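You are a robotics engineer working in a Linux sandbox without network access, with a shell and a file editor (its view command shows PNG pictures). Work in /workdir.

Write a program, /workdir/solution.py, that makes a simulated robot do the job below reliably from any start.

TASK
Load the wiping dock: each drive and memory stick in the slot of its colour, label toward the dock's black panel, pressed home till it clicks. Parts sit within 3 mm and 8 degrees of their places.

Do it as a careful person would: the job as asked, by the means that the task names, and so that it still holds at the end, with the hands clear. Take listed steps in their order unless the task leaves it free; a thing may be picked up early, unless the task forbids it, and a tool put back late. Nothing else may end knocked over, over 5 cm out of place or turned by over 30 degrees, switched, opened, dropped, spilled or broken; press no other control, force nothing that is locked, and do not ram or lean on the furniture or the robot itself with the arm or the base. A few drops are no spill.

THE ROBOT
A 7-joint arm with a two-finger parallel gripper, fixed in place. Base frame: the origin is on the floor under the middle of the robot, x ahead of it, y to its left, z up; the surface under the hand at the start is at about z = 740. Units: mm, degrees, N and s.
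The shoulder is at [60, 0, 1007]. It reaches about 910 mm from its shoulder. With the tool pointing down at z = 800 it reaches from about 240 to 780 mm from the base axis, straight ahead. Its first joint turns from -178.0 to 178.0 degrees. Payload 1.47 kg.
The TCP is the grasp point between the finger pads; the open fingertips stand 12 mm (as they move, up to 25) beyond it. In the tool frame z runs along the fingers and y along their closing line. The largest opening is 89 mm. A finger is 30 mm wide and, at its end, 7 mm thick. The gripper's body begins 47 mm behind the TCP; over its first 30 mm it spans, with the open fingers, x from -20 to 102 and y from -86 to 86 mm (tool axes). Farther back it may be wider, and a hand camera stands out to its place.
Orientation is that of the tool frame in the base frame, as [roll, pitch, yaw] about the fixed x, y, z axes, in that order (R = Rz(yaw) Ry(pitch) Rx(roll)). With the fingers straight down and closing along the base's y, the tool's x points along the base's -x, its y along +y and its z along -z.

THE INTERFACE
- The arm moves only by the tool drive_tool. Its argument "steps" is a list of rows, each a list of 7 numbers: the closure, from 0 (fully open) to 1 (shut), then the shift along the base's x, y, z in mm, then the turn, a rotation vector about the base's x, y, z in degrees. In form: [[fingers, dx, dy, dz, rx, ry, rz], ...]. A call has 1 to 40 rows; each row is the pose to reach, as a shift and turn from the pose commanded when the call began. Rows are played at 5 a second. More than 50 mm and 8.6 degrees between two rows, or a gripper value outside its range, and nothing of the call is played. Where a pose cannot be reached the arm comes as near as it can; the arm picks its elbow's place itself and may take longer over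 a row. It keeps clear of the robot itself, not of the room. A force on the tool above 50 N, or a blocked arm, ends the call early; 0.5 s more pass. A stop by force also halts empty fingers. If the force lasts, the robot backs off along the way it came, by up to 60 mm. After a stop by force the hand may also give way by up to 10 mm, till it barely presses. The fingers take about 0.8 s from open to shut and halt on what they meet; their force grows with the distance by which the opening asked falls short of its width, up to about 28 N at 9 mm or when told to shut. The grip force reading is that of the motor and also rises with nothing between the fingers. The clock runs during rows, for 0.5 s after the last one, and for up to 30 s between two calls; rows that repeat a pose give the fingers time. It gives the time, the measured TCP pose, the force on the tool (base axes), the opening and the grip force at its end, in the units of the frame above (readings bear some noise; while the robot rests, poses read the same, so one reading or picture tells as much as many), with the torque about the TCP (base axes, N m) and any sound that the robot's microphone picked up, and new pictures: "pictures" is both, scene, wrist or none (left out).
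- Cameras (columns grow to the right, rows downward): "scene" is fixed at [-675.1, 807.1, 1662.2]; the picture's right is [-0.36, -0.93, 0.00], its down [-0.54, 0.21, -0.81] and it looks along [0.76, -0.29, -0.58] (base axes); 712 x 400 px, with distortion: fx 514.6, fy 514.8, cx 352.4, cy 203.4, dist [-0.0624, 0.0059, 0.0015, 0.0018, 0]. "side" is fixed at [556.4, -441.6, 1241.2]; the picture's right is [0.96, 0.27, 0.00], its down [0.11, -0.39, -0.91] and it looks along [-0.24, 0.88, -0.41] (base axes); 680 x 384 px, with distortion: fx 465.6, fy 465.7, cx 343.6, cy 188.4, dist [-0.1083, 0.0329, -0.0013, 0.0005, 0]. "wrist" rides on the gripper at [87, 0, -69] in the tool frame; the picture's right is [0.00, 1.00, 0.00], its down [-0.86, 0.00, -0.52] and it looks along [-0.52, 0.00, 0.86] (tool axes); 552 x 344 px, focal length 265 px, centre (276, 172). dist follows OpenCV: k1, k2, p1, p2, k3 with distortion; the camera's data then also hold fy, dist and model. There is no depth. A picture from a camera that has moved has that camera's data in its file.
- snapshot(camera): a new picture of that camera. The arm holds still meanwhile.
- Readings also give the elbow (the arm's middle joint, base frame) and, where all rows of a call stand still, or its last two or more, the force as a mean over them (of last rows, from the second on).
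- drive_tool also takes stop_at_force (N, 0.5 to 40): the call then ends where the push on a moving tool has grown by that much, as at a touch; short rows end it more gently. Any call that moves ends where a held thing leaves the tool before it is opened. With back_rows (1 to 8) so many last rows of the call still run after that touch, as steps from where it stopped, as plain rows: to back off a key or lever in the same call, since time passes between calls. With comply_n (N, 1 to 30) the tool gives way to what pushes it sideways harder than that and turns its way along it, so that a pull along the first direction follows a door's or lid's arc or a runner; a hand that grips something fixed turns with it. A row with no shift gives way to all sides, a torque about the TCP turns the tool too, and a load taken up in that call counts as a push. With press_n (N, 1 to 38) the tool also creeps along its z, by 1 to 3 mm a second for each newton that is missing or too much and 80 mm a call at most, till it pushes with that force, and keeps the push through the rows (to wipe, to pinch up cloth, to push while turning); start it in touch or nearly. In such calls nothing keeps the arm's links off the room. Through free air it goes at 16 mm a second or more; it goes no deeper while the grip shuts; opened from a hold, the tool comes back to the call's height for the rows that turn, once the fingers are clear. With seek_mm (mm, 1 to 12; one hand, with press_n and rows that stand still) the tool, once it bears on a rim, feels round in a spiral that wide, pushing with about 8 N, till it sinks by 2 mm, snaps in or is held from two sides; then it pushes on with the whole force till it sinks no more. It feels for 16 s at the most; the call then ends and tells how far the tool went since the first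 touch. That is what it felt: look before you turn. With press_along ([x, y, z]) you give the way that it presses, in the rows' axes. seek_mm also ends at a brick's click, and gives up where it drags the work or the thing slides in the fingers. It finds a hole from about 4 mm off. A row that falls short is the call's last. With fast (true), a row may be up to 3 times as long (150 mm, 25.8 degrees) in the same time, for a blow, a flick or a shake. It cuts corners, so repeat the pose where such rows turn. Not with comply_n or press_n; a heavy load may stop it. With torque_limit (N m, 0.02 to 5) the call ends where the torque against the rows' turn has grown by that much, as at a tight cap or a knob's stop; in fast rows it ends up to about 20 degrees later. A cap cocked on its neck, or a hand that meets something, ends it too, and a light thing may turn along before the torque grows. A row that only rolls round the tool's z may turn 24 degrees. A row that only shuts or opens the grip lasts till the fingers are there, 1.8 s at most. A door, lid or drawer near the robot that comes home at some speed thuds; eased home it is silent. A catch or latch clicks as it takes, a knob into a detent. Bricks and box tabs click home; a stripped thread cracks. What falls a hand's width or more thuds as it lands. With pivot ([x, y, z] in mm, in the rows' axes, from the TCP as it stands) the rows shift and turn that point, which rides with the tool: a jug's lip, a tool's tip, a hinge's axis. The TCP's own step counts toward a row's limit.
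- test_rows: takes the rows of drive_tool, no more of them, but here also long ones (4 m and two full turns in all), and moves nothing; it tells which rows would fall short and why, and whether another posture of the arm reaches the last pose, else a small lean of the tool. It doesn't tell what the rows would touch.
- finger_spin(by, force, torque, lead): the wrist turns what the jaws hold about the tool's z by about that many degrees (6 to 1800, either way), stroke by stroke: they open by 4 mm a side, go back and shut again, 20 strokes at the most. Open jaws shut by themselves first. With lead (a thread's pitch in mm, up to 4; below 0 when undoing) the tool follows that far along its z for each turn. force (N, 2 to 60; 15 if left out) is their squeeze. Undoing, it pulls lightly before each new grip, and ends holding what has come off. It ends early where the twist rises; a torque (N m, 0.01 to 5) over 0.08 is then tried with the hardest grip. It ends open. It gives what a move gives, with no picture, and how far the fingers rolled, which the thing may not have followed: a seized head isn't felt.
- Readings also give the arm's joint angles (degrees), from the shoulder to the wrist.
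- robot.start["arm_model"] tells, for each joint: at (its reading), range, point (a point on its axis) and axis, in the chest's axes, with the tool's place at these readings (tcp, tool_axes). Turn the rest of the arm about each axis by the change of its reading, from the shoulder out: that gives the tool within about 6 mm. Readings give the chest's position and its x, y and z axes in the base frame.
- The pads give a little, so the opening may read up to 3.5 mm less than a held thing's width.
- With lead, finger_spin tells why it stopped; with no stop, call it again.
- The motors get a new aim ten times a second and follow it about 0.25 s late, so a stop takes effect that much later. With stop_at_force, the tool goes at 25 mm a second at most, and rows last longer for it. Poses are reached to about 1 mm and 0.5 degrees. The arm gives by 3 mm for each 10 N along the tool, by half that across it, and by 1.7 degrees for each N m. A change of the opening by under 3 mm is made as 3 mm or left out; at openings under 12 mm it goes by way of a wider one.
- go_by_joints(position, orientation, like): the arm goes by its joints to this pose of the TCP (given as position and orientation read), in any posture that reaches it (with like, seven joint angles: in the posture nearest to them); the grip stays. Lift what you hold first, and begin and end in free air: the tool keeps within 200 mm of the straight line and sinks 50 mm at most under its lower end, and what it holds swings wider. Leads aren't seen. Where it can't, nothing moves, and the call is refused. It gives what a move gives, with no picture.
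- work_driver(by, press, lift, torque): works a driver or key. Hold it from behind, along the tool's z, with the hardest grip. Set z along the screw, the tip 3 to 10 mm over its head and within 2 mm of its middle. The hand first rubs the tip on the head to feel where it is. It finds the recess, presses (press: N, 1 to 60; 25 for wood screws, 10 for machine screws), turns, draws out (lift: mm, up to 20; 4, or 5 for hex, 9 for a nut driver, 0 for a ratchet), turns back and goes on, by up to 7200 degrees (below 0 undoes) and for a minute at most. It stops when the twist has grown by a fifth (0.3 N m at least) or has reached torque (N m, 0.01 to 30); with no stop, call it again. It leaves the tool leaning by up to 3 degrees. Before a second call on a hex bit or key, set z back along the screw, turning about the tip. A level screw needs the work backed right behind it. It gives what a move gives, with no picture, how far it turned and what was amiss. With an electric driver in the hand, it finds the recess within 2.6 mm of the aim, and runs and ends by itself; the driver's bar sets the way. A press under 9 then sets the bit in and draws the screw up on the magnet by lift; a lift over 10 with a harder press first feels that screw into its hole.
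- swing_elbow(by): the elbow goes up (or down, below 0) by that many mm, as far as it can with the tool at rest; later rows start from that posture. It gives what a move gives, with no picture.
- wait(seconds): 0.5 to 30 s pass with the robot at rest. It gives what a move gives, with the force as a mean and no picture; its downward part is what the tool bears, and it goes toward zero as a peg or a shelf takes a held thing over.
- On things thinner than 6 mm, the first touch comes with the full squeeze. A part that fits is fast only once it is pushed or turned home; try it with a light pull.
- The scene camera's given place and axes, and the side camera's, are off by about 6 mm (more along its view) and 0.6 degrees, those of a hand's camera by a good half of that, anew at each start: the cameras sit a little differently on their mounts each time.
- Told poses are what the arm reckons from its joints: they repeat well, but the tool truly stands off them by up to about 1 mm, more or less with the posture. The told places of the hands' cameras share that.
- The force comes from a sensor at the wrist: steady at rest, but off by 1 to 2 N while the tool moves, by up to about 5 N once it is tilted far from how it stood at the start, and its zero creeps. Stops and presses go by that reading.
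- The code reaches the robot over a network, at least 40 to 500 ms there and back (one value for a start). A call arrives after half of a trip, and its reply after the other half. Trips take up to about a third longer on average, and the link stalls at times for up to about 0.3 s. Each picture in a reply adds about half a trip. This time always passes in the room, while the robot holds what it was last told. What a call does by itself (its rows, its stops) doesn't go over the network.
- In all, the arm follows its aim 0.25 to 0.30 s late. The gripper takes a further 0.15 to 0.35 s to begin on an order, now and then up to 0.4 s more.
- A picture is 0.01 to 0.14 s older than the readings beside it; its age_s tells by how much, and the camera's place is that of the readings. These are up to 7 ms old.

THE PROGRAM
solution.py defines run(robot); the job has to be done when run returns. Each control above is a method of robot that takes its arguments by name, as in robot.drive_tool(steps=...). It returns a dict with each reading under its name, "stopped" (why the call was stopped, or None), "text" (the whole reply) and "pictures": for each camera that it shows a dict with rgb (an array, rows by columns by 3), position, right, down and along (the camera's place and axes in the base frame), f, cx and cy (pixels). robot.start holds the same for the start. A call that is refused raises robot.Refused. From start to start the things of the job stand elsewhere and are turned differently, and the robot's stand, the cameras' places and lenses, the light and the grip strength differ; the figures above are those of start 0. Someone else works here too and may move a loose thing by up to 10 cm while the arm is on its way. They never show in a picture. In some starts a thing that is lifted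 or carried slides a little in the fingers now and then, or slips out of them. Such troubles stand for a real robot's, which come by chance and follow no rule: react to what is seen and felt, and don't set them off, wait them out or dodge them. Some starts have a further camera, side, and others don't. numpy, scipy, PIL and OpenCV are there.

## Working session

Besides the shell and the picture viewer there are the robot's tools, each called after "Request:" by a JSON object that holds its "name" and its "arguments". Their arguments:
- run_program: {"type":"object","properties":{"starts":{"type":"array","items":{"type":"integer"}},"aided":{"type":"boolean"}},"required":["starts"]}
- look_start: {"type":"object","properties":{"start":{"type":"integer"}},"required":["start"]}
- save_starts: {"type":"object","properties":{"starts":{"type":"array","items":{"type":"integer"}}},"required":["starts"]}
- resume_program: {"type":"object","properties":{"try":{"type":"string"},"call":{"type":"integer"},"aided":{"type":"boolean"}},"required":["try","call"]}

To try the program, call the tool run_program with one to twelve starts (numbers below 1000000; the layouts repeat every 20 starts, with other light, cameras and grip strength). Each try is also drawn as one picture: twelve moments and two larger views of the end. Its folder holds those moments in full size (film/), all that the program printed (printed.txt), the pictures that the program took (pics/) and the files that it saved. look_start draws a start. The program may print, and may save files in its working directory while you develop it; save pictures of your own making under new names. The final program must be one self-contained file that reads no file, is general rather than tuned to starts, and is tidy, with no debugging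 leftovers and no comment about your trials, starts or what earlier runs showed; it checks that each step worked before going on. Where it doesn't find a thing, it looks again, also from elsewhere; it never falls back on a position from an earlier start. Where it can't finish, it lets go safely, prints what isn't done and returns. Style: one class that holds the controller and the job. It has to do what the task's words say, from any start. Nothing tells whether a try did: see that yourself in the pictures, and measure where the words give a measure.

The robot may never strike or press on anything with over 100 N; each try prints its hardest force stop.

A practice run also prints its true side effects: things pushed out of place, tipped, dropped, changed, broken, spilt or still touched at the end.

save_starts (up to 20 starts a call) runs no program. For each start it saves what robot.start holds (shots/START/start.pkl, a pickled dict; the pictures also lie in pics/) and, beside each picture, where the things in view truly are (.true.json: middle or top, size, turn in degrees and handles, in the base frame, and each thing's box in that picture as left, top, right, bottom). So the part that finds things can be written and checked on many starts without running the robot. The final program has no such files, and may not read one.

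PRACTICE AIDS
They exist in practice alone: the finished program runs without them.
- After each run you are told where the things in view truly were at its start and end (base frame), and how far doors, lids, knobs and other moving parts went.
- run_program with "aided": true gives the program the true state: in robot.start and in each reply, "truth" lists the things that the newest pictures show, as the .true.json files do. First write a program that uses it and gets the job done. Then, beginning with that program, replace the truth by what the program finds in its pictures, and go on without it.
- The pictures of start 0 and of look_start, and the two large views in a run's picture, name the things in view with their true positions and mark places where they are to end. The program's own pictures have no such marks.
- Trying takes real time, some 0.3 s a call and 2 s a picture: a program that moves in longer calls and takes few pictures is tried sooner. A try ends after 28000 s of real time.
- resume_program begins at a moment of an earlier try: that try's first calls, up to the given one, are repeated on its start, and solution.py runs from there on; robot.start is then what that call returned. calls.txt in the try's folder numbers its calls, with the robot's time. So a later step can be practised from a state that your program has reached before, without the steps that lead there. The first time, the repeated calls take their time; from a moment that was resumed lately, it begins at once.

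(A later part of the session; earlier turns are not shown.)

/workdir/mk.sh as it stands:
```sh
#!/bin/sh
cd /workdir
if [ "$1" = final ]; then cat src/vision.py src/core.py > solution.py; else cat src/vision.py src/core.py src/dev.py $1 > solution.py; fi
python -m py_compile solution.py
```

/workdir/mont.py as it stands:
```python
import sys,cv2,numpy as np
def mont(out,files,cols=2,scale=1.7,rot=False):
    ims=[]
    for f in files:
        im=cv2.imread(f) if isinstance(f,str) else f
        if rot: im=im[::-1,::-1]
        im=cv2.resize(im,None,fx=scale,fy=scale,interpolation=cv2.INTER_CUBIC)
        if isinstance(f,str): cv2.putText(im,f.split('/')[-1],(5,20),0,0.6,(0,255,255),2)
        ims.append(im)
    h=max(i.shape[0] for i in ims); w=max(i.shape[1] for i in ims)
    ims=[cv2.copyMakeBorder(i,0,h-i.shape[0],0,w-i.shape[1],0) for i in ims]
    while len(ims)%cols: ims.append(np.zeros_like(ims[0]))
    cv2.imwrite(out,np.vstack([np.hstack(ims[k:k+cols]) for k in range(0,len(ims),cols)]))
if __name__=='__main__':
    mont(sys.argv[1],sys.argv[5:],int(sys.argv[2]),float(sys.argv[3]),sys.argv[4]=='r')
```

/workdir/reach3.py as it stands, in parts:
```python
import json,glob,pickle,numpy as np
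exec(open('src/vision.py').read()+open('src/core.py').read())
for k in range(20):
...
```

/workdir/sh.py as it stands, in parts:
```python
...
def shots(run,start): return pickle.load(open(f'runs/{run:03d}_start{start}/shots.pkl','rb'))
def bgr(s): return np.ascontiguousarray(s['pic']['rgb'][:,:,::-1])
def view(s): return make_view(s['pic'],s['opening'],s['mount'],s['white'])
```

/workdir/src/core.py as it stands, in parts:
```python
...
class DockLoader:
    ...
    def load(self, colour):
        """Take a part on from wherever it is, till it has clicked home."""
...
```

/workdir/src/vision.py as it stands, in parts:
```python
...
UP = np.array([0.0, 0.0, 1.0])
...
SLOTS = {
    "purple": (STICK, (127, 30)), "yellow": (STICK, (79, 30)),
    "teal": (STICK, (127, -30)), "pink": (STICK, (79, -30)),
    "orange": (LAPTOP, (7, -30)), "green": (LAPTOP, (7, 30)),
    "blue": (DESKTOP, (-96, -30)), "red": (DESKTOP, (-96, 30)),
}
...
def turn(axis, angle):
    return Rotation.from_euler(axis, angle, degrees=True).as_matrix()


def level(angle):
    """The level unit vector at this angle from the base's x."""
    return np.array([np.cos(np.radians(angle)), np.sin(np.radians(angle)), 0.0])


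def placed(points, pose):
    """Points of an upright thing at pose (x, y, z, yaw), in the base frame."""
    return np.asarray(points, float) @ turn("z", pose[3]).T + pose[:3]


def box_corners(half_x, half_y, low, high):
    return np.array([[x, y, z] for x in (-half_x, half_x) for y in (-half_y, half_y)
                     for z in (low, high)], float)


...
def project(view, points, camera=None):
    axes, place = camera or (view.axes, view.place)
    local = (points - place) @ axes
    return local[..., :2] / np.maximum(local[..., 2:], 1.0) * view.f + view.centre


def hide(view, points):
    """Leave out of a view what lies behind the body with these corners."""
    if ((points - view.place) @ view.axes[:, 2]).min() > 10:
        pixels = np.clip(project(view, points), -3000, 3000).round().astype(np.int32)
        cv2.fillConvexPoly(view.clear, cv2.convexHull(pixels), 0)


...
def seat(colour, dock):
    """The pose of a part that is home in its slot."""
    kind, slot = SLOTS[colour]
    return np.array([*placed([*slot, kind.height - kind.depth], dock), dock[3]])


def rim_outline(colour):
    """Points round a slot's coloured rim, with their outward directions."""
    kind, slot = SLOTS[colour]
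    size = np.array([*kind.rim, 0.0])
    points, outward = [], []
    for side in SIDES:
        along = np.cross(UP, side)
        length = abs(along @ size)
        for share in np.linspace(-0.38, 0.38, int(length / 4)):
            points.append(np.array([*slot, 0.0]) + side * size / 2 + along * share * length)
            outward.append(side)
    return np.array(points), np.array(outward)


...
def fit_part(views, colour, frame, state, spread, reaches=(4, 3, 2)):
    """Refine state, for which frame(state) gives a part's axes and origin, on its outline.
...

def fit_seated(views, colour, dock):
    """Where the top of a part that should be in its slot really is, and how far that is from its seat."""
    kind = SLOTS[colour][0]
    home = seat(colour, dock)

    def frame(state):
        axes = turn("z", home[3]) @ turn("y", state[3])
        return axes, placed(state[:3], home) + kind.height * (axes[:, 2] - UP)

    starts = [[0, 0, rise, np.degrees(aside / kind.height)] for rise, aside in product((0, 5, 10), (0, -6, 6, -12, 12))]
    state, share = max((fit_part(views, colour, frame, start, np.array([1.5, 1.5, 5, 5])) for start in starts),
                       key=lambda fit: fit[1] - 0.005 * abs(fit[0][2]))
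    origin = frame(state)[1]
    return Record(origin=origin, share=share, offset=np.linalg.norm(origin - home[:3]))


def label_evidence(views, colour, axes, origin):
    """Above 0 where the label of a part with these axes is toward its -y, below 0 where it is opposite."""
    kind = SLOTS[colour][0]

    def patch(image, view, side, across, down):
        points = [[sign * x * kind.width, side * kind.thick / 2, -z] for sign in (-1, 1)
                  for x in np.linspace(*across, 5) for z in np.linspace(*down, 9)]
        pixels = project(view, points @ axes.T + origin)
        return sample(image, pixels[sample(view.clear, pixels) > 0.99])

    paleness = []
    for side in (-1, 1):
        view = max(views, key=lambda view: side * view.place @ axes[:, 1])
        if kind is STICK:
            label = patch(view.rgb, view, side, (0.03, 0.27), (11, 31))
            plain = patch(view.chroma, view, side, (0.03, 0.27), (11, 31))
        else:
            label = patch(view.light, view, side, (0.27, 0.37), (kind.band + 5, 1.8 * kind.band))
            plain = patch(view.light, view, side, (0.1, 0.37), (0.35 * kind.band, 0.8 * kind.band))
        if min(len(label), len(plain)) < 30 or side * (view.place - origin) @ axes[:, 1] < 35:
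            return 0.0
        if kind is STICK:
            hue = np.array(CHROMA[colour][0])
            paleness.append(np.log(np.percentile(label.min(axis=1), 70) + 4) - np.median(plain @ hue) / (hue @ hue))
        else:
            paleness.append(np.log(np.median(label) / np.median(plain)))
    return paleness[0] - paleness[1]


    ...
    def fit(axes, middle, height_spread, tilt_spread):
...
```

```bash
cd /workdir && cat src/dev.py src/exp3.py src/drops.py; cat hv.py lg.sh tr.sh sh.py
```

```text
# ======== development hooks (not in the final file)
import pickle, sys, time
_LOG=open('log.txt','w'); _SH=[]; _ST=dict(truth=None,job=None,t=0)
np.set_printoptions(linewidth=250,suppress=True,precision=2)
def _log(*a): print(*a,file=_LOG,flush=True)
def _stack():
    f=sys._getframe(2); n=[]
    while f:
        if f.f_code.co_name not in('w','drive','look','look_from','<listcomp>','run','<genexpr>','<module>','load') and f.f_globals is globals(): n.append(f.f_code.co_name)
        f=f.f_back
    return '/'.join(n[::-1])
class _Proxy:
    def __init__(s,r): s.r=r; s.start=r.start; s.Refused=r.Refused; s.n=0
    def __getattr__(s,name):
        def w(**kw):
            o=getattr(s.r,name)(**kw); s.n+=1; j=_ST['job']
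            if name=='snapshot' and kw['camera']=='wrist':
                _SH.append(dict(tag=_stack(),n=s.n,pic=o['pictures'].get('wrist'),truth=o.get('truth'),opening=j.opening,mount=j.mount,white=j.white,dock=j.dock,held=j.held and j.held.grip is not None and dict(colour=j.held.colour,grip=j.held.grip.copy(),taken=j.held.known.copy(),true=getattr(j.held,'true',None),flip=j.held.flip),stands=dict(j.stands),fallen=dict(j.fallen),colour=_ST.get('colour'),loaded=list(j.inserted),pose=j.pose.copy()))
                x=''
                if j.held and o.get('truth'):
                    x=[(t['centre'],t['yaw'],t['tilt'],t['foot_top_z']) for t in o['truth'] if t['name']==j.held.kind.name and np.hypot(*(np.array(t['centre'][:2])-j.pose[:2]))<22]
                _log(s.n,'SNAP',len(_SH)-1,_stack(),x)
            elif 'position' in o:
                ex=[l for l in o['text'].split('\n') if l.split(':')[0] not in ('t','position','orientation','wrist_force','torque','opening','gripper_force','joint angles','elbow','chest position','chest axes',"joints allow a turn about the tool's z of",'mean force')]
                _log(s.n,o['t'],_stack(),len(kw.get('steps',[])),o['position'],o['orientation'],'F',o['wrist_force'],'T',o['torque'],'op',o['opening'],o['gripper_force'],'J',[round(a) for a in o['joint angles'][::2]],o['stopped'] or '',[e[:90] for e in ex] or ''); _ST['t']=o['t']
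            return o
        return w
def _short(r):
    if isinstance(r,Record): return {k:(np.round(v,2) if isinstance(v,(float,np.ndarray)) else v) for k,v in vars(r).items() if k not in('size','mount','origin')}
    return r
def _trace(name):
    f=globals()[name]
    def w(*a,**k):
        t=time.time(); r=f(*a,**k); _log('   >',name,[x for x in a if isinstance(x,str)],_short(r),'%.1fs'%(time.time()-t)); return r
    globals()[name]=w
for _n in ('search_dock','fit_dock','find_standing','label_evidence','fit_held','find_fallen','fit_seated'):
    if _n in globals(): _trace(_n)
_load=DockLoader.load
def _load2(s,c,*a):
    _ST['colour']=c; _log('=====',c)
    try: return _load(s,c,*a)
    except Trouble as e: _log('TROUBLE',c,e); raise
DockLoader.load=_load2
_Trouble_init=Trouble.__init__
def run(robot):
    j=_ST['job']=DockLoader(_Proxy(robot))
    if 'DEV_SETUP' in globals(): DEV_SETUP(j)
    try: j.run()
    finally:
        pickle.dump(_SH,open('shots.pkl','wb')); print('t',_ST['t'],'calls',j.robot.n)

# ---- experiment: take each part in an odd grip, then forget it, as after a slide
def DEV_SETUP(job):
    rng=np.random.default_rng(int(abs(job.pose[0])*10)+1)
    plan,lift=job.plan_grip,job.lift
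    def plan_grip(c,pose):
        g=plan(c,pose); k=SLOTS[c][0]; job.nominal=g.copy()
        dz=rng.uniform(0,12-g[2]); big=rng.random()<0.6
        dt=rng.uniform(-11,11)*big; dx=rng.uniform(-1,1)*(10 if k is STICK else 18)*big
        if k is not STICK: dz=max(dz,10); dt=max(dt,-4)
        return g+[dx,0,dz,dt]
    def lift2():
        h=job.held; h.true=h.grip.copy(); lift()
        job.move(shifted(job.pose,25*UP),careful=True)
        h.grip=h.known=job.nominal; _log('TRUE',h.true,'nominal',job.nominal)
    job.plan_grip,job.lift=plan_grip,lift2

# ---- experiment: let go of each part somewhere along the carry and photograph where it ends
def DEV_SETUP(job):
    rng=np.random.default_rng(int(abs(job.pose[0])*10))
    def work():
        s=job
        s.move(shifted(s.pose, UP * max(0, s.table + 380 - s.pose[2]))); s.move(hand(s.pose, s.bearing(s.pose), 20))
        s.find_dock(); s.take_stock(s.without_dock(s.overview))
        for i,c in enumerate(s.order()):
          try:
            _ST['colour']=c; _log('=====',c)
            if i in (0,2): s.load(c); continue
            s.straighten(); s.pick(c); s.lift()
            way=s.low_way(s.beside_slot()); way=np.array([*s.way_up(s.pose,s.held.holder[3],way[0,2]),*way[1:]])
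            _log('way feet',(way[:,2]-s.pose[2]+s.foot_height()).round())
            n=int(rng.uniform(5,len(way)-2)); s.move(*way[:n+1],careful=True)
            _log('DROP',c,n,len(way),s.pose,s.foot_height())
            k=s.held.kind; s.held=None; s.set_opening(k.thick+12); P=s.pose.copy(); s.fallen[c]=P[:3]
            s.move(*s.way_up(s.pose),leeway=40); s.set_opening(89)
            b=s.bearing(P); m=hand([*P[:2],s.table+305],b,25)
            def photo():
                for r,t in((-50,-120),(-170,0),(-50,120),(20,0)): s.look_from(shifted(m,r*level(b)+t*level(b+90)),b)
            photo()
          except Trouble as e:
            _log('TROUBLE',c,e); print(c,e); s.recover()
    job.work=work
# hv.py run start idx... : enlarged held-part views with the fitted model
from sh import *
def picture(s,name,grip,score=0):
    v=view(s); k=SLOTS[s['held']['colour']][0]; ax,o=held_frame(v,grip)
    im=cv2.resize(bgr(s)[40:344,206:346],None,fx=3,fy=3,interpolation=cv2.INTER_CUBIC)
    m=held_model(k); px=project(v,np.concatenate([m.across,m.along])@ax.T+o)
    for p in px.reshape(-1,2): cv2.circle(im,tuple(((p-[206,40]+.5)*3).astype(int)),1,(0,255,255),-1)
    cv2.putText(im,name+' %.2f'%score,(5,25),0,0.8,(0,0,255),2)
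    return im
def draw(s,name):
    t=time.time(); f=fit_held(view(s),s['held']['colour'],s['held']['taken']); print(name,f.grip.round(1),round(f.score,2),'%.1fs'%(time.time()-t))
    return picture(s,name,f.grip,f.score)
if __name__=='__main__':
    L=[]
    for a in sys.argv[2:]:
        st,I=a.split(':'); S=shots(int(sys.argv[1]),int(st)); L+=[draw(S[int(i)],st+':'+i) for i in I.split(',')]
    mont('pics/a.png',L,len(L),min(0.8,3.6/len(L)))
#!/bin/sh
# lg.sh run start from to
awk -v a=$3 -v b=$4 '$1+0==$1 {n=$1} n>=a && n<=b' runs/$1_start$2/log.txt | sed 's/work\///; s/_load2\///; s/np.float[0-9]*//g; s/np.int64//g; s/array//g; s/, / /g; s/\.0\b//g; s/ T \[[^]]*\]//; s/  */ /g' | cut -c1-${5:-190}
#!/bin/sh
# tr.sh run start pattern before after : log lines round the first match
f=runs/$1_start$2/log.txt; n=$(grep -n -m1 "$3" $f | cut -d: -f1)
sed -n "$((n-$4)),$((n+$5))p" $f | sed 's/work\///; s/_load2\///; s/np.float[0-9]*//g; s/np.int64//g; s/array//g; s/, / /g; s/\.0\b//g; s/ T \[[^]]*\]//; s/ J \[[^]]*\]//; s/.mount.: ([^)]*)//; s/  */ /g' | cut -c1-${6:-170}
import sys,pickle,time,glob; sys.path.insert(0,'src')
from vision import *
from mont import mont
np.set_printoptions(linewidth=200,suppress=True,precision=2)
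TC=['red','blue','green','orange','yellow','purple','pink','teal']
def shots(run,start): return pickle.load(open(f'runs/{run:03d}_start{start}/shots.pkl','rb'))
def bgr(s): return np.ascontiguousarray(s['pic']['rgb'][:,:,::-1])
def view(s): return make_view(s['pic'],s['opening'],s['mount'],s['white'])
```

```bash
cd /workdir && ./mk.sh
```

```text
(no output)
```

Request:
{"name": "run_program", "arguments": {"starts": [0,2,3], "aided": true}}

```text
start 0: the program ran to its end; ended at 862 s after 518 calls; force stops 0; side effects: none; picture: runs/014_start0/film.png
truly, at the start (base frame, mm): wiping dock middle [336.0, 468.0, 771.0], turned 132.0 degrees; desktop drive middle [99.0, 660.0, 823.0], turned 62.0 degrees; desktop drive middle [161.0, 627.0, 823.0], turned -118.0 degrees; laptop drive middle [546.0, 250.0, 800.0], turned -151.0 degrees; laptop drive middle [575.0, 198.0, 800.0], turned 29.0 degrees; memory stick middle [504.0, 141.0, 786.0], turned -151.0 degrees; memory stick middle [460.0, 219.0, 786.0], turned 29.0 degrees; memory stick middle [526.0, 101.0, 786.0], turned 29.0 degrees; memory stick middle [482.0, 180.0, 786.0], turned -151.0 degrees; drive holder middle [130.0, 643.0, 755.0], turned -28.0 degrees; dock leaflet middle [332.0, 768.0, 873.0], turned -43.0 degrees
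truly, at the end (base frame, mm): wiping dock middle [336.0, 468.0, 771.0], turned 132.0 degrees; desktop drive middle [377.0, 377.0, 836.0], turned 132.0 degrees; desktop drive middle [422.0, 417.0, 836.0], turned 132.0 degrees; laptop drive middle [308.0, 454.0, 824.0], turned 131.0 degrees; laptop drive middle [353.0, 494.0, 824.0], turned 132.0 degrees; memory stick middle [261.0, 508.0, 818.0], turned 131.0 degrees; memory stick middle [229.0, 544.0, 818.0], turned 131.0 degrees; memory stick middle [305.0, 548.0, 818.0], turned 131.0 degrees; memory stick middle [274.0, 583.0, 818.0], turned 132.0 degrees; dock leaflet middle [332.0, 768.0, 873.0], turned -43.0 degrees; mailer leaflet middle [650.0, 452.0, 873.0], turned 135.0 degrees; drive holder middle [130.0, 643.0, 755.0], turned -28.0 degrees
truly, parts that move: mailer tuck flap turns from 90 (shut) to 0 (open) degrees: -0 at the start, -0 to -0 on the way, -0 at the end
All eight parts clicked home.
t 862.0 calls 518

start 2: the program ran to its end; ended at 952 s after 526 calls; force stops 0; side effects: none; picture: runs/014_start2/film.png
truly, at the start (base frame, mm): wiping dock middle [348.0, 471.0, 771.0], turned -72.0 degrees; desktop drive middle [137.0, 718.0, 823.0], turned 43.0 degrees; desktop drive middle [185.0, 667.0, 823.0], turned -137.0 degrees; laptop drive middle [570.0, 318.0, 800.0], turned -124.0 degrees; laptop drive middle [620.0, 284.0, 800.0], turned 56.0 degrees; memory stick middle [582.0, 202.0, 786.0], turned -124.0 degrees; memory stick middle [507.0, 252.0, 786.0], turned 56.0 degrees; memory stick middle [619.0, 176.0, 786.0], turned 56.0 degrees; memory stick middle [544.0, 227.0, 786.0], turned -124.0 degrees; drive holder middle [161.0, 693.0, 755.0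], turned -47.0 degrees; dock leaflet middle [375.0, 800.0, 873.0], turned -45.0 degrees
truly, at the end (base frame, mm): wiping dock middle [348.0, 471.0, 771.0], turned -72.0 degrees; desktop drive middle [346.0, 570.0, 836.0], turned -72.0 degrees; desktop drive middle [289.0, 551.0, 836.0], turned -71.0 degrees; laptop drive middle [379.0, 473.0, 824.0], turned -72.0 degrees; laptop drive middle [322.0, 454.0, 824.0], turned -71.0 degrees; memory stick middle [402.0, 404.0, 818.0], turned -71.0 degrees; memory stick middle [417.0, 358.0, 818.0], turned -72.0 degrees; memory stick middle [345.0, 384.0, 818.0], turned -72.0 degrees; memory stick middle [360.0, 340.0, 818.0], turned -72.0 degrees; stick holder middle [595.0, 265.0, 755.0], turned -34.0 degrees; mailer leaflet middle [685.0, 487.0, 873.0], turned 135.0 degrees
truly, parts that move: mailer tuck flap turns from 90 (shut) to 0 (open) degrees: -0 at the start, -0 to -0 on the way, -0 at the end
red: the hand was stopped on its way
All eight parts clicked home.
t 951.0 calls 526

start 3: the program ran to its end; ended at 941 s after 582 calls; force stops 0; side effects: none; picture: runs/014_start3/film.png
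truly, at the start (base frame, mm): wiping dock middle [401.0, 500.0, 771.0], turned -30.0 degrees; desktop drive middle [162.0, 795.0, 823.0], turned 61.0 degrees; desktop drive middle [223.0, 760.0, 823.0], turned -119.0 degrees; laptop drive middle [592.0, 332.0, 800.0], turned -147.0 degrees; laptop drive middle [625.0, 282.0, 800.0], turned 33.0 degrees; memory stick middle [557.0, 220.0, 786.0], turned -147.0 degrees; memory stick middle [508.0, 295.0, 786.0], turned 33.0 degrees; memory stick middle [582.0, 182.0, 786.0], turned 33.0 degrees; memory stick middle [533.0, 258.0, 786.0], turned -147.0 degrees
truly, at the end (base frame, mm): wiping dock middle [401.0, 500.0, 771.0], turned -30.0 degrees; desktop drive middle [334.0, 574.0, 836.0], turned -30.0 degrees; desktop drive middle [304.0, 522.0, 836.0], turned -30.0 degrees; laptop drive middle [423.0, 522.0, 824.0], turned -30.0 degrees; laptop drive middle [393.0, 470.0, 824.0], turned -30.0 degrees; memory stick middle [486.0, 486.0, 818.0], turned -30.0 degrees; memory stick middle [526.0, 461.0, 818.0], turned -31.0 degrees; memory stick middle [455.0, 434.0, 818.0], turned -31.0 degrees; memory stick middle [497.0, 410.0, 818.0], turned -31.0 degrees; mailer leaflet middle [721.0, 523.0, 873.0], turned 135.0 degrees; dock leaflet middle [411.0, 835.0, 873.0], turned -45.0 degrees; stick holder middle [594.0, 274.0, 755.0], turned -57.0 degrees; mailer tuck flap middle [674.0, 787.0, 741.0], turned to -0.0 degrees (shut 90.0, open 0.0)
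truly, parts that move: mailer tuck flap turns from 90 (shut) to 0 (open) degrees: -0 at the start, -0 to -0 on the way, -0 at the end; mailer left lid wing turns from 90 (shut) to 0 (open) degrees: 0 at the start, 0 to 0 on the way, 0 at the end; mailer lid turns from 90 (shut) to 0 (open) degrees: -0 at the start, -0 to -0 on the way, -0 at the end
Not done: purple memory stick
t 941.1 calls 582
```

```bash
cd /workdir && for s in 0 2 3; do echo "== $s"; grep -E "fit_seated|TROUBLE" runs/014_start$s/log.txt | sed 's/np.float[0-9]*//g' | cut -c1-140; done
```

```text
== 0
   > fit_seated ['blue'] {'share': (0.87), 'offset': (0.24)} 0.4s
   > fit_seated ['red'] {'share': (0.82), 'offset': (0.13)} 0.4s
   > fit_seated ['orange'] {'share': (0.94), 'offset': (0.64)} 0.4s
   > fit_seated ['green'] {'share': (0.76), 'offset': (0.32)} 0.4s
   > fit_seated ['teal'] {'share': (0.63), 'offset': (1.51)} 0.3s
   > fit_seated ['pink'] {'share': (0.63), 'offset': (1.65)} 0.3s
   > fit_seated ['purple'] {'share': (0.64), 'offset': (0.97)} 0.3s
   > fit_seated ['yellow'] {'share': (0.7), 'offset': (1.1)} 0.3s
== 2
TROUBLE red the hand was stopped on its way
   > fit_seated ['blue'] {'share': (0.81), 'offset': (0.17)} 0.5s
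   > fit_seated ['red'] {'share': (0.97), 'offset': (0.23)} 0.4s
   > fit_seated ['green'] {'share': (0.68), 'offset': (0.33)} 0.3s
   > fit_seated ['orange'] {'share': (0.96), 'offset': (0.16)} 0.3s
   > fit_seated ['yellow'] {'share': (0.73), 'offset': (0.9)} 0.5s
   > fit_seated ['purple'] {'share': (0.57), 'offset': (2.18)} 0.6s
   > fit_seated ['pink'] {'share': (0.66), 'offset': (2.03)} 0.3s
   > fit_seated ['teal'] {'share': (0.66), 'offset': (1.29)} 0.3s
== 3
   > fit_seated ['red'] {'share': (0.95), 'offset': (0.19)} 0.6s
   > fit_seated ['blue'] {'share': (0.77), 'offset': (0.24)} 0.5s
   > fit_seated ['green'] {'share': (0.73), 'offset': (0.56)} 0.4s
   > fit_seated ['orange'] {'share': (0.97), 'offset': (0.42)} 0.4s
   > fit_seated ['yellow'] {'share': (0.61), 'offset': (0.87)} 0.3s
   > fit_seated ['purple'] {'share': (0.63), 'offset': (6.49)} 0.3s
   > fit_seated ['pink'] {'share': (0.57), 'offset': (1.95)} 0.3s
   > fit_seated ['teal'] {'share': (0.65), 'offset': (1.3)} 0.3s
   > fit_seated ['purple'] {'share': (0.58), 'offset': (8.12)} 0.5s
   > fit_seated ['red'] {'share': (0.98), 'offset': (0.25)} 0.4s
   > fit_seated ['blue'] {'share': (0.77), 'offset': (0.36)} 0.4s
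   > fit_seated ['green'] {'share': (0.84), 'offset': (0.37)} 0.4s
   > fit_seated ['orange'] {'share': (0.98), 'offset': (0.36)} 0.3s
   > fit_seated ['yellow'] {'share': (0.59), 'offset': (0.83)} 0.5s
   > fit_seated ['pink'] {'share': (0.58), 'offset': (1.54)} 0.6s
   > fit_seated ['teal'] {'share': (0.69), 'offset': (1.82)} 0.6s
   > fit_seated ['purple'] {'share': (0.62), 'offset': (4.5)} 0.6s
   > fit_seated ['purple'] {'share': (0.55), 'offset': (4.81)} 0.3s
   > fit_seated ['red'] {'share': (0.88), 'offset': (0.64)} 0.4s
   > fit_seated ['blue'] {'share': (0.78), 'offset': (0.61)} 0.5s
   > fit_seated ['green'] {'share': (0.86), 'offset': (0.48)} 0.5s
   > fit_seated ['orange'] {'share': (0.99), 'offset': (0.45)} 0.5s
   > fit_seated ['yellow'] {'share': (0.65), 'offset': (0.82)} 0.5s
   > fit_seated ['pink'] {'share': (0.57), 'offset': (1.9)} 0.5s
   > fit_seated ['teal'] {'share': (0.64), 'offset': (1.43)} 0.4s
   > fit_seated ['purple'] {'share': (0.66), 'offset': (3.57)} 0.3s
```

```bash
cd /workdir && ./tr.sh 014 2 TROUBLE 12 14 200
```

```text
461 SNAP 69 load_all/lift/measure_grip [([138 719 858] 43 0 [785 932])]
 > fit_held ['red'] {'grip': ([ -0.46 0.19 -21.38 9.64]) 'score': (0.79)} 1.8s
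462 831.3 load_all/lift/move 2 [137.6 718.8 911] [179.9 -10.1 43] F [0.3 0.5 -5] op 25.9 27.8 
463 837.7 load_all/carry/go_low/move 20 [103.9 688.1 1020.7] [179.9 -10.1 43] F [0.5 0.5 -5.1] op 25.9 27.6 
464 843.2 load_all/carry/go_low/move 20 [140.7 657.4 1060.5] [-179.9 -10 26.4] F [0.2 0.7 -4.6] op 25.9 27.9 
465 848.1 load_all/carry/go_low/move 20 [168.6 604.2 1060.5] [-179.9 -9.9 -33.3] F [-0.1 0.7 -5.1] op 25.9 27.6 
466 853.2 load_all/carry/go_low/move 20 [229.2 569.6 1060.5] [-179.9 -10 -71.5] F [-0.3 0.6 -5] op 25.9 28.3 
467 855.1 load_all/carry/go_low/move 4 [245.8 564.2 1060.2] [-179.9 -10 -71.5] F [-0.5 0.2 -4.8] op 25.9 27.6 
468 SNAP 70 load_all/carry/measure_grip [([247 564 1004] -71 0 [930 1078])]
 > fit_held ['red'] {'grip': ([ -0.27 0.07 -18.06 9.87]) 'score': (0.79)} 1.4s
 > fit_dock [] {'pose': ([348.35 469.94 802.38 -71.47]) 'support': (59) 'in_view': (108)} 0.1s
469 862.3 load_all/carry/go_low/move 20 [311.1 547.6 1039.1] [180 -9.8 -71.5] F [-0.3 0.6 -3] op 25.9 27.9 stopped in row 18: the force on the tool changed by as much as was asked; the commanded pose 
TROUBLE red the hand was stopped on its way
470 863.6 load_all/recover/move 2 [311.1 548.2 1063.6] [180 -9.8 -71.5] F [-0.3 0.5 -4.7] op 25.9 28.1 
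471 SNAP 71 load_all/recover/measure_grip [([311 548 1007] -71 1 [933 1081])]
 > fit_held ['red'] {'grip': ([ -0.23 -0.25 -18.01 9.74]) 'score': (0.76)} 1.6s
===== red
472 867.6 load_all/carry/go_low/move 5 [320.9 536.6 1063.4] [180 -9.9 -71.5] F [-0.2 0.6 -5.1] op 25.9 28.2 
473 SNAP 72 load_all/carry/measure_grip [([321 536 1007] -71 1 [933 1081])]
 > fit_held ['red'] {'grip': ([ -0.31 -0.25 -18.22 9.84]) 'score': (0.77)} 1.5s
 > fit_dock [] {'pose': ([348.35 469.98 802.38 -71.46]) 'support': (50) 'in_view': (67)} 0.1s
474 875.4 load_all/carry/go_low/move 20 [326.5 558.9 955.9] [180 -9.9 -71.5] F [-0.1 0.6 -5.2] op 25.9 28.4 
475 876.7 load_all/carry/go_low/move 2 [328 564.5 955.6] [180 -9.9 -71.5] F [-0.3 0.6 -4.8] op 25.9 27.8 
476 877.9 load_all/insert/move 2 [327.1 564.6 957] [180 -9.9 -71.5] F [-0.2 0.6 -4.9] op 25.9 27.6 
477 SNAP 73 load_all/insert/measure_grip [([327 564 901] -72 1 [827 975])]
 > fit_held ['red'] {'grip': ([ -0.35 -0.22 -18.07 9.8 ]) 'score': (0.76)} 1.7s
 > fit_dock [] {'pose': ([348.23 470.18 802.38 -71.54]) 'support': (41) 'in_view': (75)} 0.1s
```

```bash
cd /workdir && cat > sv.py <<'E'
# sv.py run start colour i j : enlarged inspection views with the nominal seat and the fit
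from sh import *
import vision
def crop(s,c,dock,part=None,z=5):
    v=view(s); k=SLOTS[c][0]; h=seat(c,dock); p=project(v,placed([0,0,-20],h)).astype(int); r=42
    x0,y0=np.clip(p-r,0,[552-2*r,344-2*r])
    im=cv2.resize(bgr(s)[y0:y0+2*r,x0:x0+2*r],None,fx=z,fy=z,interpolation=cv2.INTER_CUBIC)
    for q in project(v,placed(box_corners(k.width/2,k.thick/2,-k.band,0),h)): cv2.circle(im,tuple(((q-[x0,y0]+.5)*z).astype(int)),2,(0,0,0),-1)
    return im
if __name__=='__main__':
    S=shots(int(sys.argv[1]),int(sys.argv[2])); c=sys.argv[3]
    for i,s in enumerate(S):
        if 'inspect' in s['tag'] or 'press_from' in s['tag']: print(i,s['tag'][:28],end='; ')
    L=[crop(S[int(i)],c,S[int(i)]['dock']) for i in sys.argv[4:]]
    if L: mont('pics/a.png',L,len(L),1)
E
OMP_NUM_THREADS=1 python sv.py 14 3 purple; grep -n "press_from_above" runs/014_start3/log.txt | head -1; ./tr.sh 014 3 "press_from_above/press_home" 4 22 150
```

```text
74 work/inspect/side_views; 75 work/inspect/side_views; 76 work/inspect/side_views; 77 work/inspect/side_views; 78 work/inspect/side_views; 79 work/inspect/side_views; 80 work/load_all/_load2/press_f; 81 work/load_all/_load2/press_f; 82 work/inspect/side_views; 83 work/inspect/side_views; 84 work/inspect/side_views; 85 work/inspect/side_views; 86 work/inspect/side_views; 87 work/inspect/side_views; 88 work/load_all/_load2/press_f; 89 work/load_all/_load2/press_f; 90 work/inspect/side_views; 91 work/inspect/side_views; 92 work/inspect/side_views; 93 work/inspect/side_views; 94 work/inspect/side_views; 95 work/inspect/side_views; 598:484 800.0 work/load_all/_load2/press_from_above/set_opening 3 [478.4, 527.1, 1044.2] [179.8, -19.8, -30.3] F [-0.7, 0.2, 0.2] T [-0.03, -0.1, 0.01] op 0.0 22.5 J [65, -33, 8, 80]  
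 > fit_seated ['purple'] {'share': (0.58) 'offset': (8.12)} 0.5s
489 805.5 load_all/press_from_above/move 6 [506.5 429.9 1083.6] [180 0 -30] F [-0.6 0.1 0] op 0 22.8 
490 810.8 load_all/press_from_above/move 20 [523.4 460.3 975.6] [180 0 -30.5] F [-0.7 0.1 0.6] op 0 23 
491 814.7 load_all/press_from_above/move 14 [523.6 460.4 898.4] [180 0 -30.5] F [-0.1 0.2 0.7] op 0 22.3 
492 815.5 load_all/press_from_above/press_home/push 1 [523.6 460.2 895.4] [180 0 -30.5] F [-0.7 0.2 0.2] op 0 22.8 
493 816.4 load_all/press_from_above/press_home/push 1 [523.8 460.1 892] [180 0 -30.5] F [-0.3 0 0.4] op 0 23 
494 817.2 load_all/press_from_above/press_home/push 1 [524.6 460.9 889.2] [180 0 -30.5] F [-0.5 0.4 0.5] op 0 22.5 
495 818 load_all/press_from_above/press_home/push 1 [524.3 460.9 886] [180 0 -30.5] F [-0.8 0.2 0.3] op 0 22.5 
496 818.8 load_all/press_from_above/press_home/push 1 [524.5 460.7 883.7] [180 0 -30.5] F [-0.7 0.5 0.3] op 0 22.8 
497 819.6 load_all/press_from_above/press_home/push 1 [524.6 460.6 879.8] [180 0 -30.5] F [-0.5 0.3 -0.1] op 0 22.6 
498 820.5 load_all/press_from_above/press_home/push 1 [524.6 460.8 877] [180 0 -30.5] F [-0.8 0.6 0.4] op 0 22.4 
499 821.3 load_all/press_from_above/press_home/push 1 [524.6 460.8 875.2] [180 0 -30.5] F [-0.6 0.2 0.3] op 0 22.4 
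500 822.1 load_all/press_from_above/press_home/push 1 [524 460.7 871.7] [180 0 -30.4] F [-0.5 0.3 0.2] op 0 23 
501 822.9 load_all/press_from_above/press_home/push 1 [524.4 460.1 869.8] [180 -0.1 -30.5] F [-0.6 0.3 1.9] op 0 22.9 
502 823.7 load_all/press_from_above/press_home/push 1 [525.2 460.8 869.6] [-179.7 -0.2 -30.5] F [-0.6 0 5.7] op 0 21.7 
503 824.5 load_all/press_from_above/press_home/push 1 [525.6 461.2 869.5] [-179.5 -0.2 -30.4] F [-0.9 -0.2 9.3] op 0 22.2 
504 825.4 load_all/press_from_above/press_home/push 1 [525.9 461.3 869.4] [-179.3 -0.2 -30.5] F [-0.7 -0.4 13] op 0 22.3 
505 826.2 load_all/press_from_above/press_home/push 1 [526.1 461.7 869.3] [-179.1 -0.3 -30.4] F [-1.7 -1.3 16.8] op 0 21.9 
506 827 load_all/press_from_above/press_home/push 1 [526.1 462 869] [-178.9 -0.2 -30.4] F [-2.2 -1 20.2] op 0 22.2 
507 827.8 load_all/press_from_above/press_home/push 1 [526.2 462.3 869] [-178.7 -0.3 -30.4] F [-1.9 -1.2 23.4] op 0 22 
508 828.6 load_all/press_from_above/press_home/push 1 [526.2 462.5 869.2] [-178.6 -0.3 -30.4] F [-2.3 -1.8 25.8] op 0 22 
509 829.4 load_all/press_from_above/press_home/push 1 [526.2 462.6 869.1] [-178.3 -0.4 -30.4] F [-2.2 -1.8 28.7] op 0 22.1 
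510 830.2 load_all/press_from_above/press_home/push 1 [526.3 462.8 869.1] [-178.1 -0.4 -30.3] F [-2.9 -1.7 32.3] op 0 22.3 
511 831.1 load_all/press_from_above/press_home/push 1 [526 462.5 869.1] [-177.9 -0.5 -30.4] F [-1.9 -1.4 34.2] op 0 21.9 
512 831.9 load_all/press_from_above/press_home/push 1 [525.8 462.2 869] [-177.9 -0.5 -30.4] F [-2.1 -1.7 35.7] op 0 21.8 
513 832.7 load_all/press_from_above/press_home/ease_off 1 [524 459 869.2] [-178.7 -0.5 -30.5] F [1.5 0.4 16] op 0 22.1 
514 833.5 load_all/press_from_above/press_home/ease_off 1 [523.2 457.8 869.7] [-179.3 -0.4 -30.5] F [1.9 1.1 8.3] op 0 23.1 
```

```bash
cd /workdir && OMP_NUM_THREADS=1 python sv.py 14 3 purple 78 79 80 81 >/dev/null
```

```text
(no output)
```

View /workdir/pics/a.png

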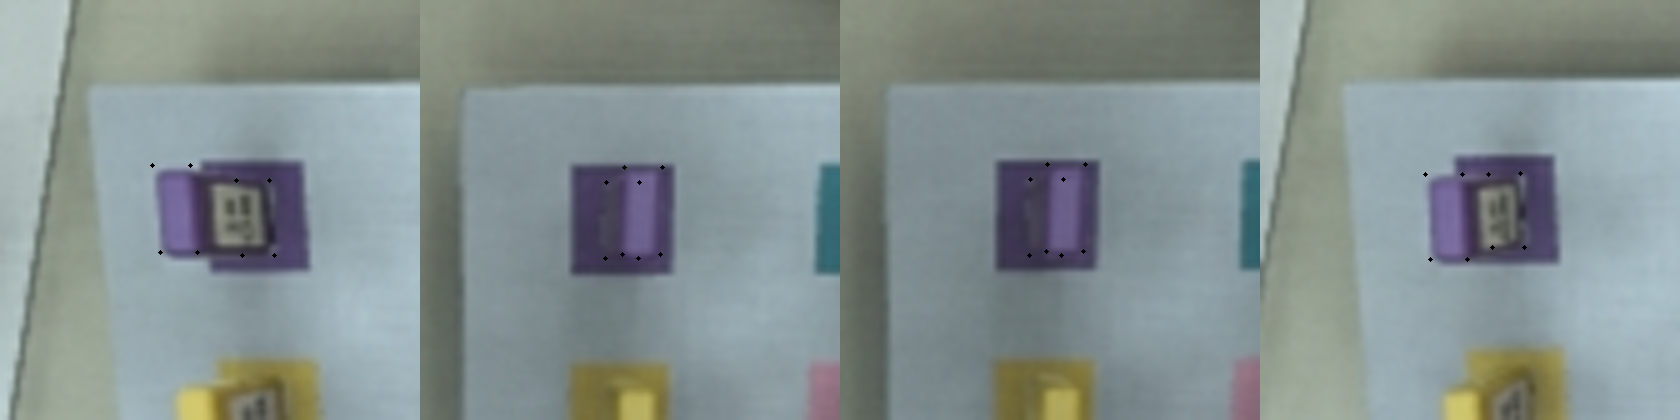

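```bash
cd /workdir && python - <<'E'
import re
p='src/vision.py'; s=open(p).read()
old=s[s.index("def fit_seated"):s.index("def label_evidence")]
new='''def fit_seated(views, colour, dock, inserted):
    """Where the top of a part that should be in its slot really is, and how far that is from its seat."""
    kind = SLOTS[colour][0]
    home = seat(colour, dock)
    views = [Record(**{**vars(view), "clear": view.clear.copy()}) for view in views]
    for view in views:
        hide_rim(view, colour, dock)
        distance = {other: np.linalg.norm((seat(other, dock) - view.place.tolist().__add__([0]))[:2]) for other in SLOTS}
        hide_seated(view, [other for other in inserted if distance[other] < distance[colour]], dock)

    def frame(state):
        axes = turn("z", home[3]) @ turn("y", state[3])
        return axes, placed(state[:3], home) + kind.height * (axes[:, 2] - UP)

    starts = [[0, 0, rise, np.degrees(aside / kind.height)] for rise, aside in product((0, 5, 10), (0, -6, 6, -12, 12))]
    state, share = max((fit_part(views, colour, frame, start, np.array([1.5, 1.5, 5, 5])) for start in starts),
                       key=lambda fit: fit[1] - 0.005 * abs(fit[0][2]))
    origin = frame(state)[1]
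    return Record(origin=origin, share=share, offset=np.linalg.norm(origin - home[:3]))


'''.replace("(seat(other, dock) - view.place.tolist().__add__([0]))[:2]","seat(other, dock)[:2] - view.place[:2]")
s=s.replace(old,new)
s=s.replace('''def rim_outline(colour):''','''def hide_seated(view, colours, dock):
    for colour in colours:
        kind = SLOTS[colour][0]
        corners = box_corners(kind.width / 2 + 1, kind.thick / 2 + 1, kind.depth - kind.height, 1)
        hide(view, placed(corners, seat(colour, dock)))


def hide_rim(view, colour, dock):
    kind, slot = SLOTS[colour]
    hide(view, placed(box_corners(kind.rim[0] / 2 + 1.5, kind.rim[1] / 2 + 1.5, 0, 0) + [*slot, 0], dock))


def rim_outline(colour):''')
open(p,'w').write(s)
E
cat > seated.py <<'E'
from sh import *
for st,I in ((0,None),(2,None),(3,range(74,80)),(3,range(82,88)),(3,range(90,96))):
    S=shots(14,st); I=I or [i for i,s in enumerate(S) if 'inspect' in s['tag']]
    V=[view(S[i]) for i in I]; d=S[I[0]]['dock']; t=time.time()
    print(st,[(c[:3],round(f.share,2).item(),round(f.offset,1).item()) for c in SLOTS for f in [fit_seated(V,c,d,list(SLOTS))]],round(time.time()-t))
E
OMP_NUM_THREADS=1 python seated.py
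```

```text
0 [('pur', 1.0, 0.7), ('yel', 0.96, 1.2), ('tea', 1.0, 1.7), ('pin', 0.91, 0.6), ('ora', 0.98, 0.4), ('gre', 0.95, 0.3), ('blu', 0.91, 0.6), ('red', 0.97, 0.4)] 6
2 [('pur', 0.97, 1.9), ('yel', 0.95, 0.8), ('tea', 1.0, 1.1), ('pin', 0.95, 2.7), ('ora', 0.98, 0.3), ('gre', 0.9, 0.4), ('blu', 0.95, 0.2), ('red', 0.93, 0.4)] 6
3 [('pur', 1.0, 1.7), ('yel', 0.95, 0.6), ('tea', 1.0, 0.9), ('pin', 1.0, 1.4), ('ora', 0.97, 0.3), ('gre', 0.9, 0.5), ('blu', 0.95, 0.2), ('red', 0.98, 0.3)] 6
3 [('pur', 1.0, 2.0), ('yel', 0.92, 0.6), ('tea', 1.0, 0.9), ('pin', 1.0, 0.3), ('ora', 0.97, 0.3), ('gre', 0.91, 0.4), ('blu', 0.94, 0.3), ('red', 0.98, 0.4)] 7
3 [('pur', 0.97, 2.0), ('yel', 0.92, 0.9), ('tea', 1.0, 1.1), ('pin', 1.0, 0.2), ('ora', 0.97, 0.3), ('gre', 0.92, 0.5), ('blu', 0.96, 0.3), ('red', 0.97, 0.3)] 8
```

```bash
cd /workdir && cat > seated.py <<'E'
from sh import *
for st,I in ((0,None),(2,None),(3,range(74,80)),(3,range(90,96))):
    S=shots(14,st); I=I or [i for i,s in enumerate(S) if 'inspect' in s['tag']]
    V=[view(S[i]) for i in I]; d=S[I[0]]['dock']; t=time.time()
    print(st,[(c[:3],((f.origin-seat(c,d)[:3])@turn('z',d[3])).round(1).tolist()) for c in list(SLOTS)[:5] for f in [fit_seated(V,c,d,list(SLOTS))]],round(time.time()-t))
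    # sensitivity: pretend the seat is elsewhere
    for sh_ in ([0,0,-4,0],[*(8*level(d[3])),0]):
        print('   ',sh_[2],[(c[:3],round(f.offset,1).item()) for c in list(SLOTS)[:8] for f in [fit_seated(V,c,d+sh_,list(SLOTS))]])
E
OMP_NUM_THREADS=1 python seated.py
```

```text
0 [('pur', [0.2, 0.4, 0.6]), ('yel', [-1.0, 0.2, 0.6]), ('tea', [-1.3, 0.4, 0.9]), ('pin', [0.5, 0.3, -0.0]), ('ora', [0.2, 0.2, -0.3])] 4
    -4 [('pur', 4.6), ('yel', 4.7), ('tea', 5.2), ('pin', 3.0), ('ora', 3.7), ('gre', 3.9), ('blu', 3.5), ('red', 3.6)]
    0.0 [('pur', 8.5), ('yel', 9.2), ('tea', 10.2), ('pin', 7.9), ('ora', 7.9), ('gre', 8.1), ('blu', 8.0), ('red', 8.0)]
2 [('pur', [1.6, 0.3, 1.1]), ('yel', [-0.1, 0.1, 0.8]), ('tea', [-0.2, 0.4, 1.1]), ('pin', [2.6, 0.4, 0.0]), ('ora', [0.1, 0.2, 0.3])] 4
    -4 [('pur', 5.3), ('yel', 5.0), ('tea', 5.0), ('pin', 4.9), ('ora', 4.2), ('gre', 4.5), ('blu', 4.2), ('red', 4.3)]
    0.0 [('pur', 7.3), ('yel', 8.7), ('tea', 8.7), ('pin', 5.1), ('ora', 8.0), ('gre', 8.2), ('blu', 8.0), ('red', 8.0)]
3 [('pur', [-0.9, -0.2, 1.5]), ('yel', [0.5, 0.1, 0.3]), ('tea', [0.3, -0.2, 0.9]), ('pin', [0.3, -0.7, -1.2]), ('ora', [0.1, -0.2, 0.2])] 5
    -4 [('pur', 5.5), ('yel', 4.3), ('tea', 5.0), ('pin', 3.4), ('ora', 4.2), ('gre', 4.4), ('blu', 4.2), ('red', 4.1)]
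    0.0 [('pur', 9.6), ('yel', 7.3), ('tea', 8.5), ('pin', 8.3), ('ora', 8.0), ('gre', 7.8), ('blu', 8.0), ('red', 8.0)]
3 [('pur', [-0.1, -1.7, 1.1]), ('yel', [0.5, 0.0, 0.7]), ('tea', [0.4, 0.0, 1.0]), ('pin', [0.1, 0.1, -0.1]), ('ora', [0.2, -0.1, 0.2])] 5
    -4 [('pur', 5.4), ('yel', 4.7), ('tea', 5.1), ('pin', 2.2), ('ora', 4.2), ('gre', 4.4), ('blu', 4.3), ('red', 4.2)]
    0.0 [('pur', 8.8), ('yel', 7.7), ('tea', 8.0), ('pin', 7.9), ('ora', 7.8), ('gre', 7.8), ('blu', 8.0), ('red', 7.9)]
```

```bash
cd /workdir && cat plan.py; ls shots | head -30 | tr '\n' ' '; ls shots/3 shots/3/pics; python -c "
import json;d=json.load(open('shots/3/pics/000_scene.true.json'));print(d if isinstance(d,dict) and len(str(d))<600 else str(d)[:900])"
```

```text
# offline: plan the retrieval for the recorded drops
from fall import *
exec(open('src/core.py').read())
def job_for(ss,c,P,st):
    j=DockLoader(Record(start=pickle.load(open(f'shots/{st}/start.pkl','rb')))); j.dock=ss[0]['dock']; j.table=j.dock[2]-62; j.inserted=ss[0]['loaded']; j.can_reach=lambda *a:True
    T=[]
    for f in glob.glob(f'shots/{st}/pics/*.true.json'):
        x=json.load(open(f)); x=x if isinstance(x,list) else x['things']
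        T+=[t for t in x if not any(t['centre']==u['centre'] for u in T)]
    T=[t for t in json.load(open(f'shots/{st}/pics/000_scene.true.json'))['things' if 0 else slice(None)] if t['name'] in KN] if 0 else T
    for col,(k,_) in SLOTS.items():
        f=find_standing(j.without_dock([view(s) for s in shots(10,st) if s['tag'].endswith(('locate','survey'))][:7]),col,j.table,j.dock,450)
        if f: j.stands[col]=f.pose
    j.fallen={c:P}; return j
def test2(a):
    name,c,P,foot,ss=a; st=int(name.replace(c,'')); j=job_for(ss,c,P,st); k=SLOTS[c][0]; V=[view(s) for s in ss]
    for v in V: hide(v,placed(box_corners(k.rim[0]/2+1.5,k.rim[1]/2+1.5,0,0)+[*SLOTS[c][1],0],j.dock))
    part=find_fallen(V,c,P,100+k.height,j.table,j.obstacles(c))
    if not part: return name+' none'
    if stands_at(part,k,j.stands[c],4): return name+' in holder'
    t=time.time()
    for g in j.grips_from_top(c,part): return f'{name} top {g.pose.round()} {g.grip[3]}'
    G=j.other_grips(c,part)
    for g in G[:12]:
        for p in j.placings(c,part,g): return f'{name} {len(G)} grips {"stand" if g.stands_up else "lay"} span {g.span} cost {g.cost:.1f} {g.pose.round()} -> {p.round()} {time.time()-t:.1f}s'
    return f'{name} {len(G)} grips, no plan {time.time()-t:.1f}s'
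if __name__=='__main__':
    J=[d for d in drops(int(sys.argv[1]),map(int,sys.argv[2].split(','))) if len(sys.argv)<4 or d[0] in sys.argv[3:]]
    for r in Pool(2).map(test2,J): print(r.replace('. ',' ').replace('  ',' '))
0 1 10 11 12 13 14 15 16 17 18 19 2 3 4 5 6 7 8 9 shots/3:
pics
start.pkl

shots/3/pics:
000_scene.json
000_scene.png
000_scene.true.json
000_side.json
000_side.png
000_side.true.json
000_wrist.json
000_wrist.png
000_wrist.true.json
{'time_s': 0.0, 'things': [{'name': 'wiping dock', 'centre': [401.0, 500.0, 771.0], 'size': [320.0, 140.0, 62.0], 'yaw': -30.0, 'tilt': 0, 'foot_top_z': [740.0, 802.0], 'box': [267, 187, 382, 313]}, {'name': 'desktop drive', 'centre': [162.0, 795.0, 823.0], 'size': [102.0, 26.0, 147.0], 'yaw': 61.0, 'tilt': 0, 'foot_top_z': [750.0, 897.0], 'box': [135, 293, 216, 375]}, {'name': 'desktop drive', 'centre': [223.0, 760.0, 823.0], 'size': [102.0, 26.0, 147.0], 'yaw': -119.0, 'tilt': 0, 'foot_top_z': [750.0, 897.0], 'box': [160, 264, 235, 342]}, {'name': 'laptop drive', 'centre': [592.0, 332.0, 800.0], 'size': [70.0, 10.0, 100.0], 'yaw': -147.0, 'tilt': 0, 'foot_top_z': [750.0, 850.0], 'box': [371, 152, 397, 193]}, {'name': 'laptop drive', 'centre': [625.0, 282.0, 800.0], 'size': [70.0, 10.0, 100.0], 'yaw': 33.0, 'tilt': 0, 'foot_top_z': [750.0, 850.0], 'box': [388, 143, 413, 183]}, {'name': 
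```

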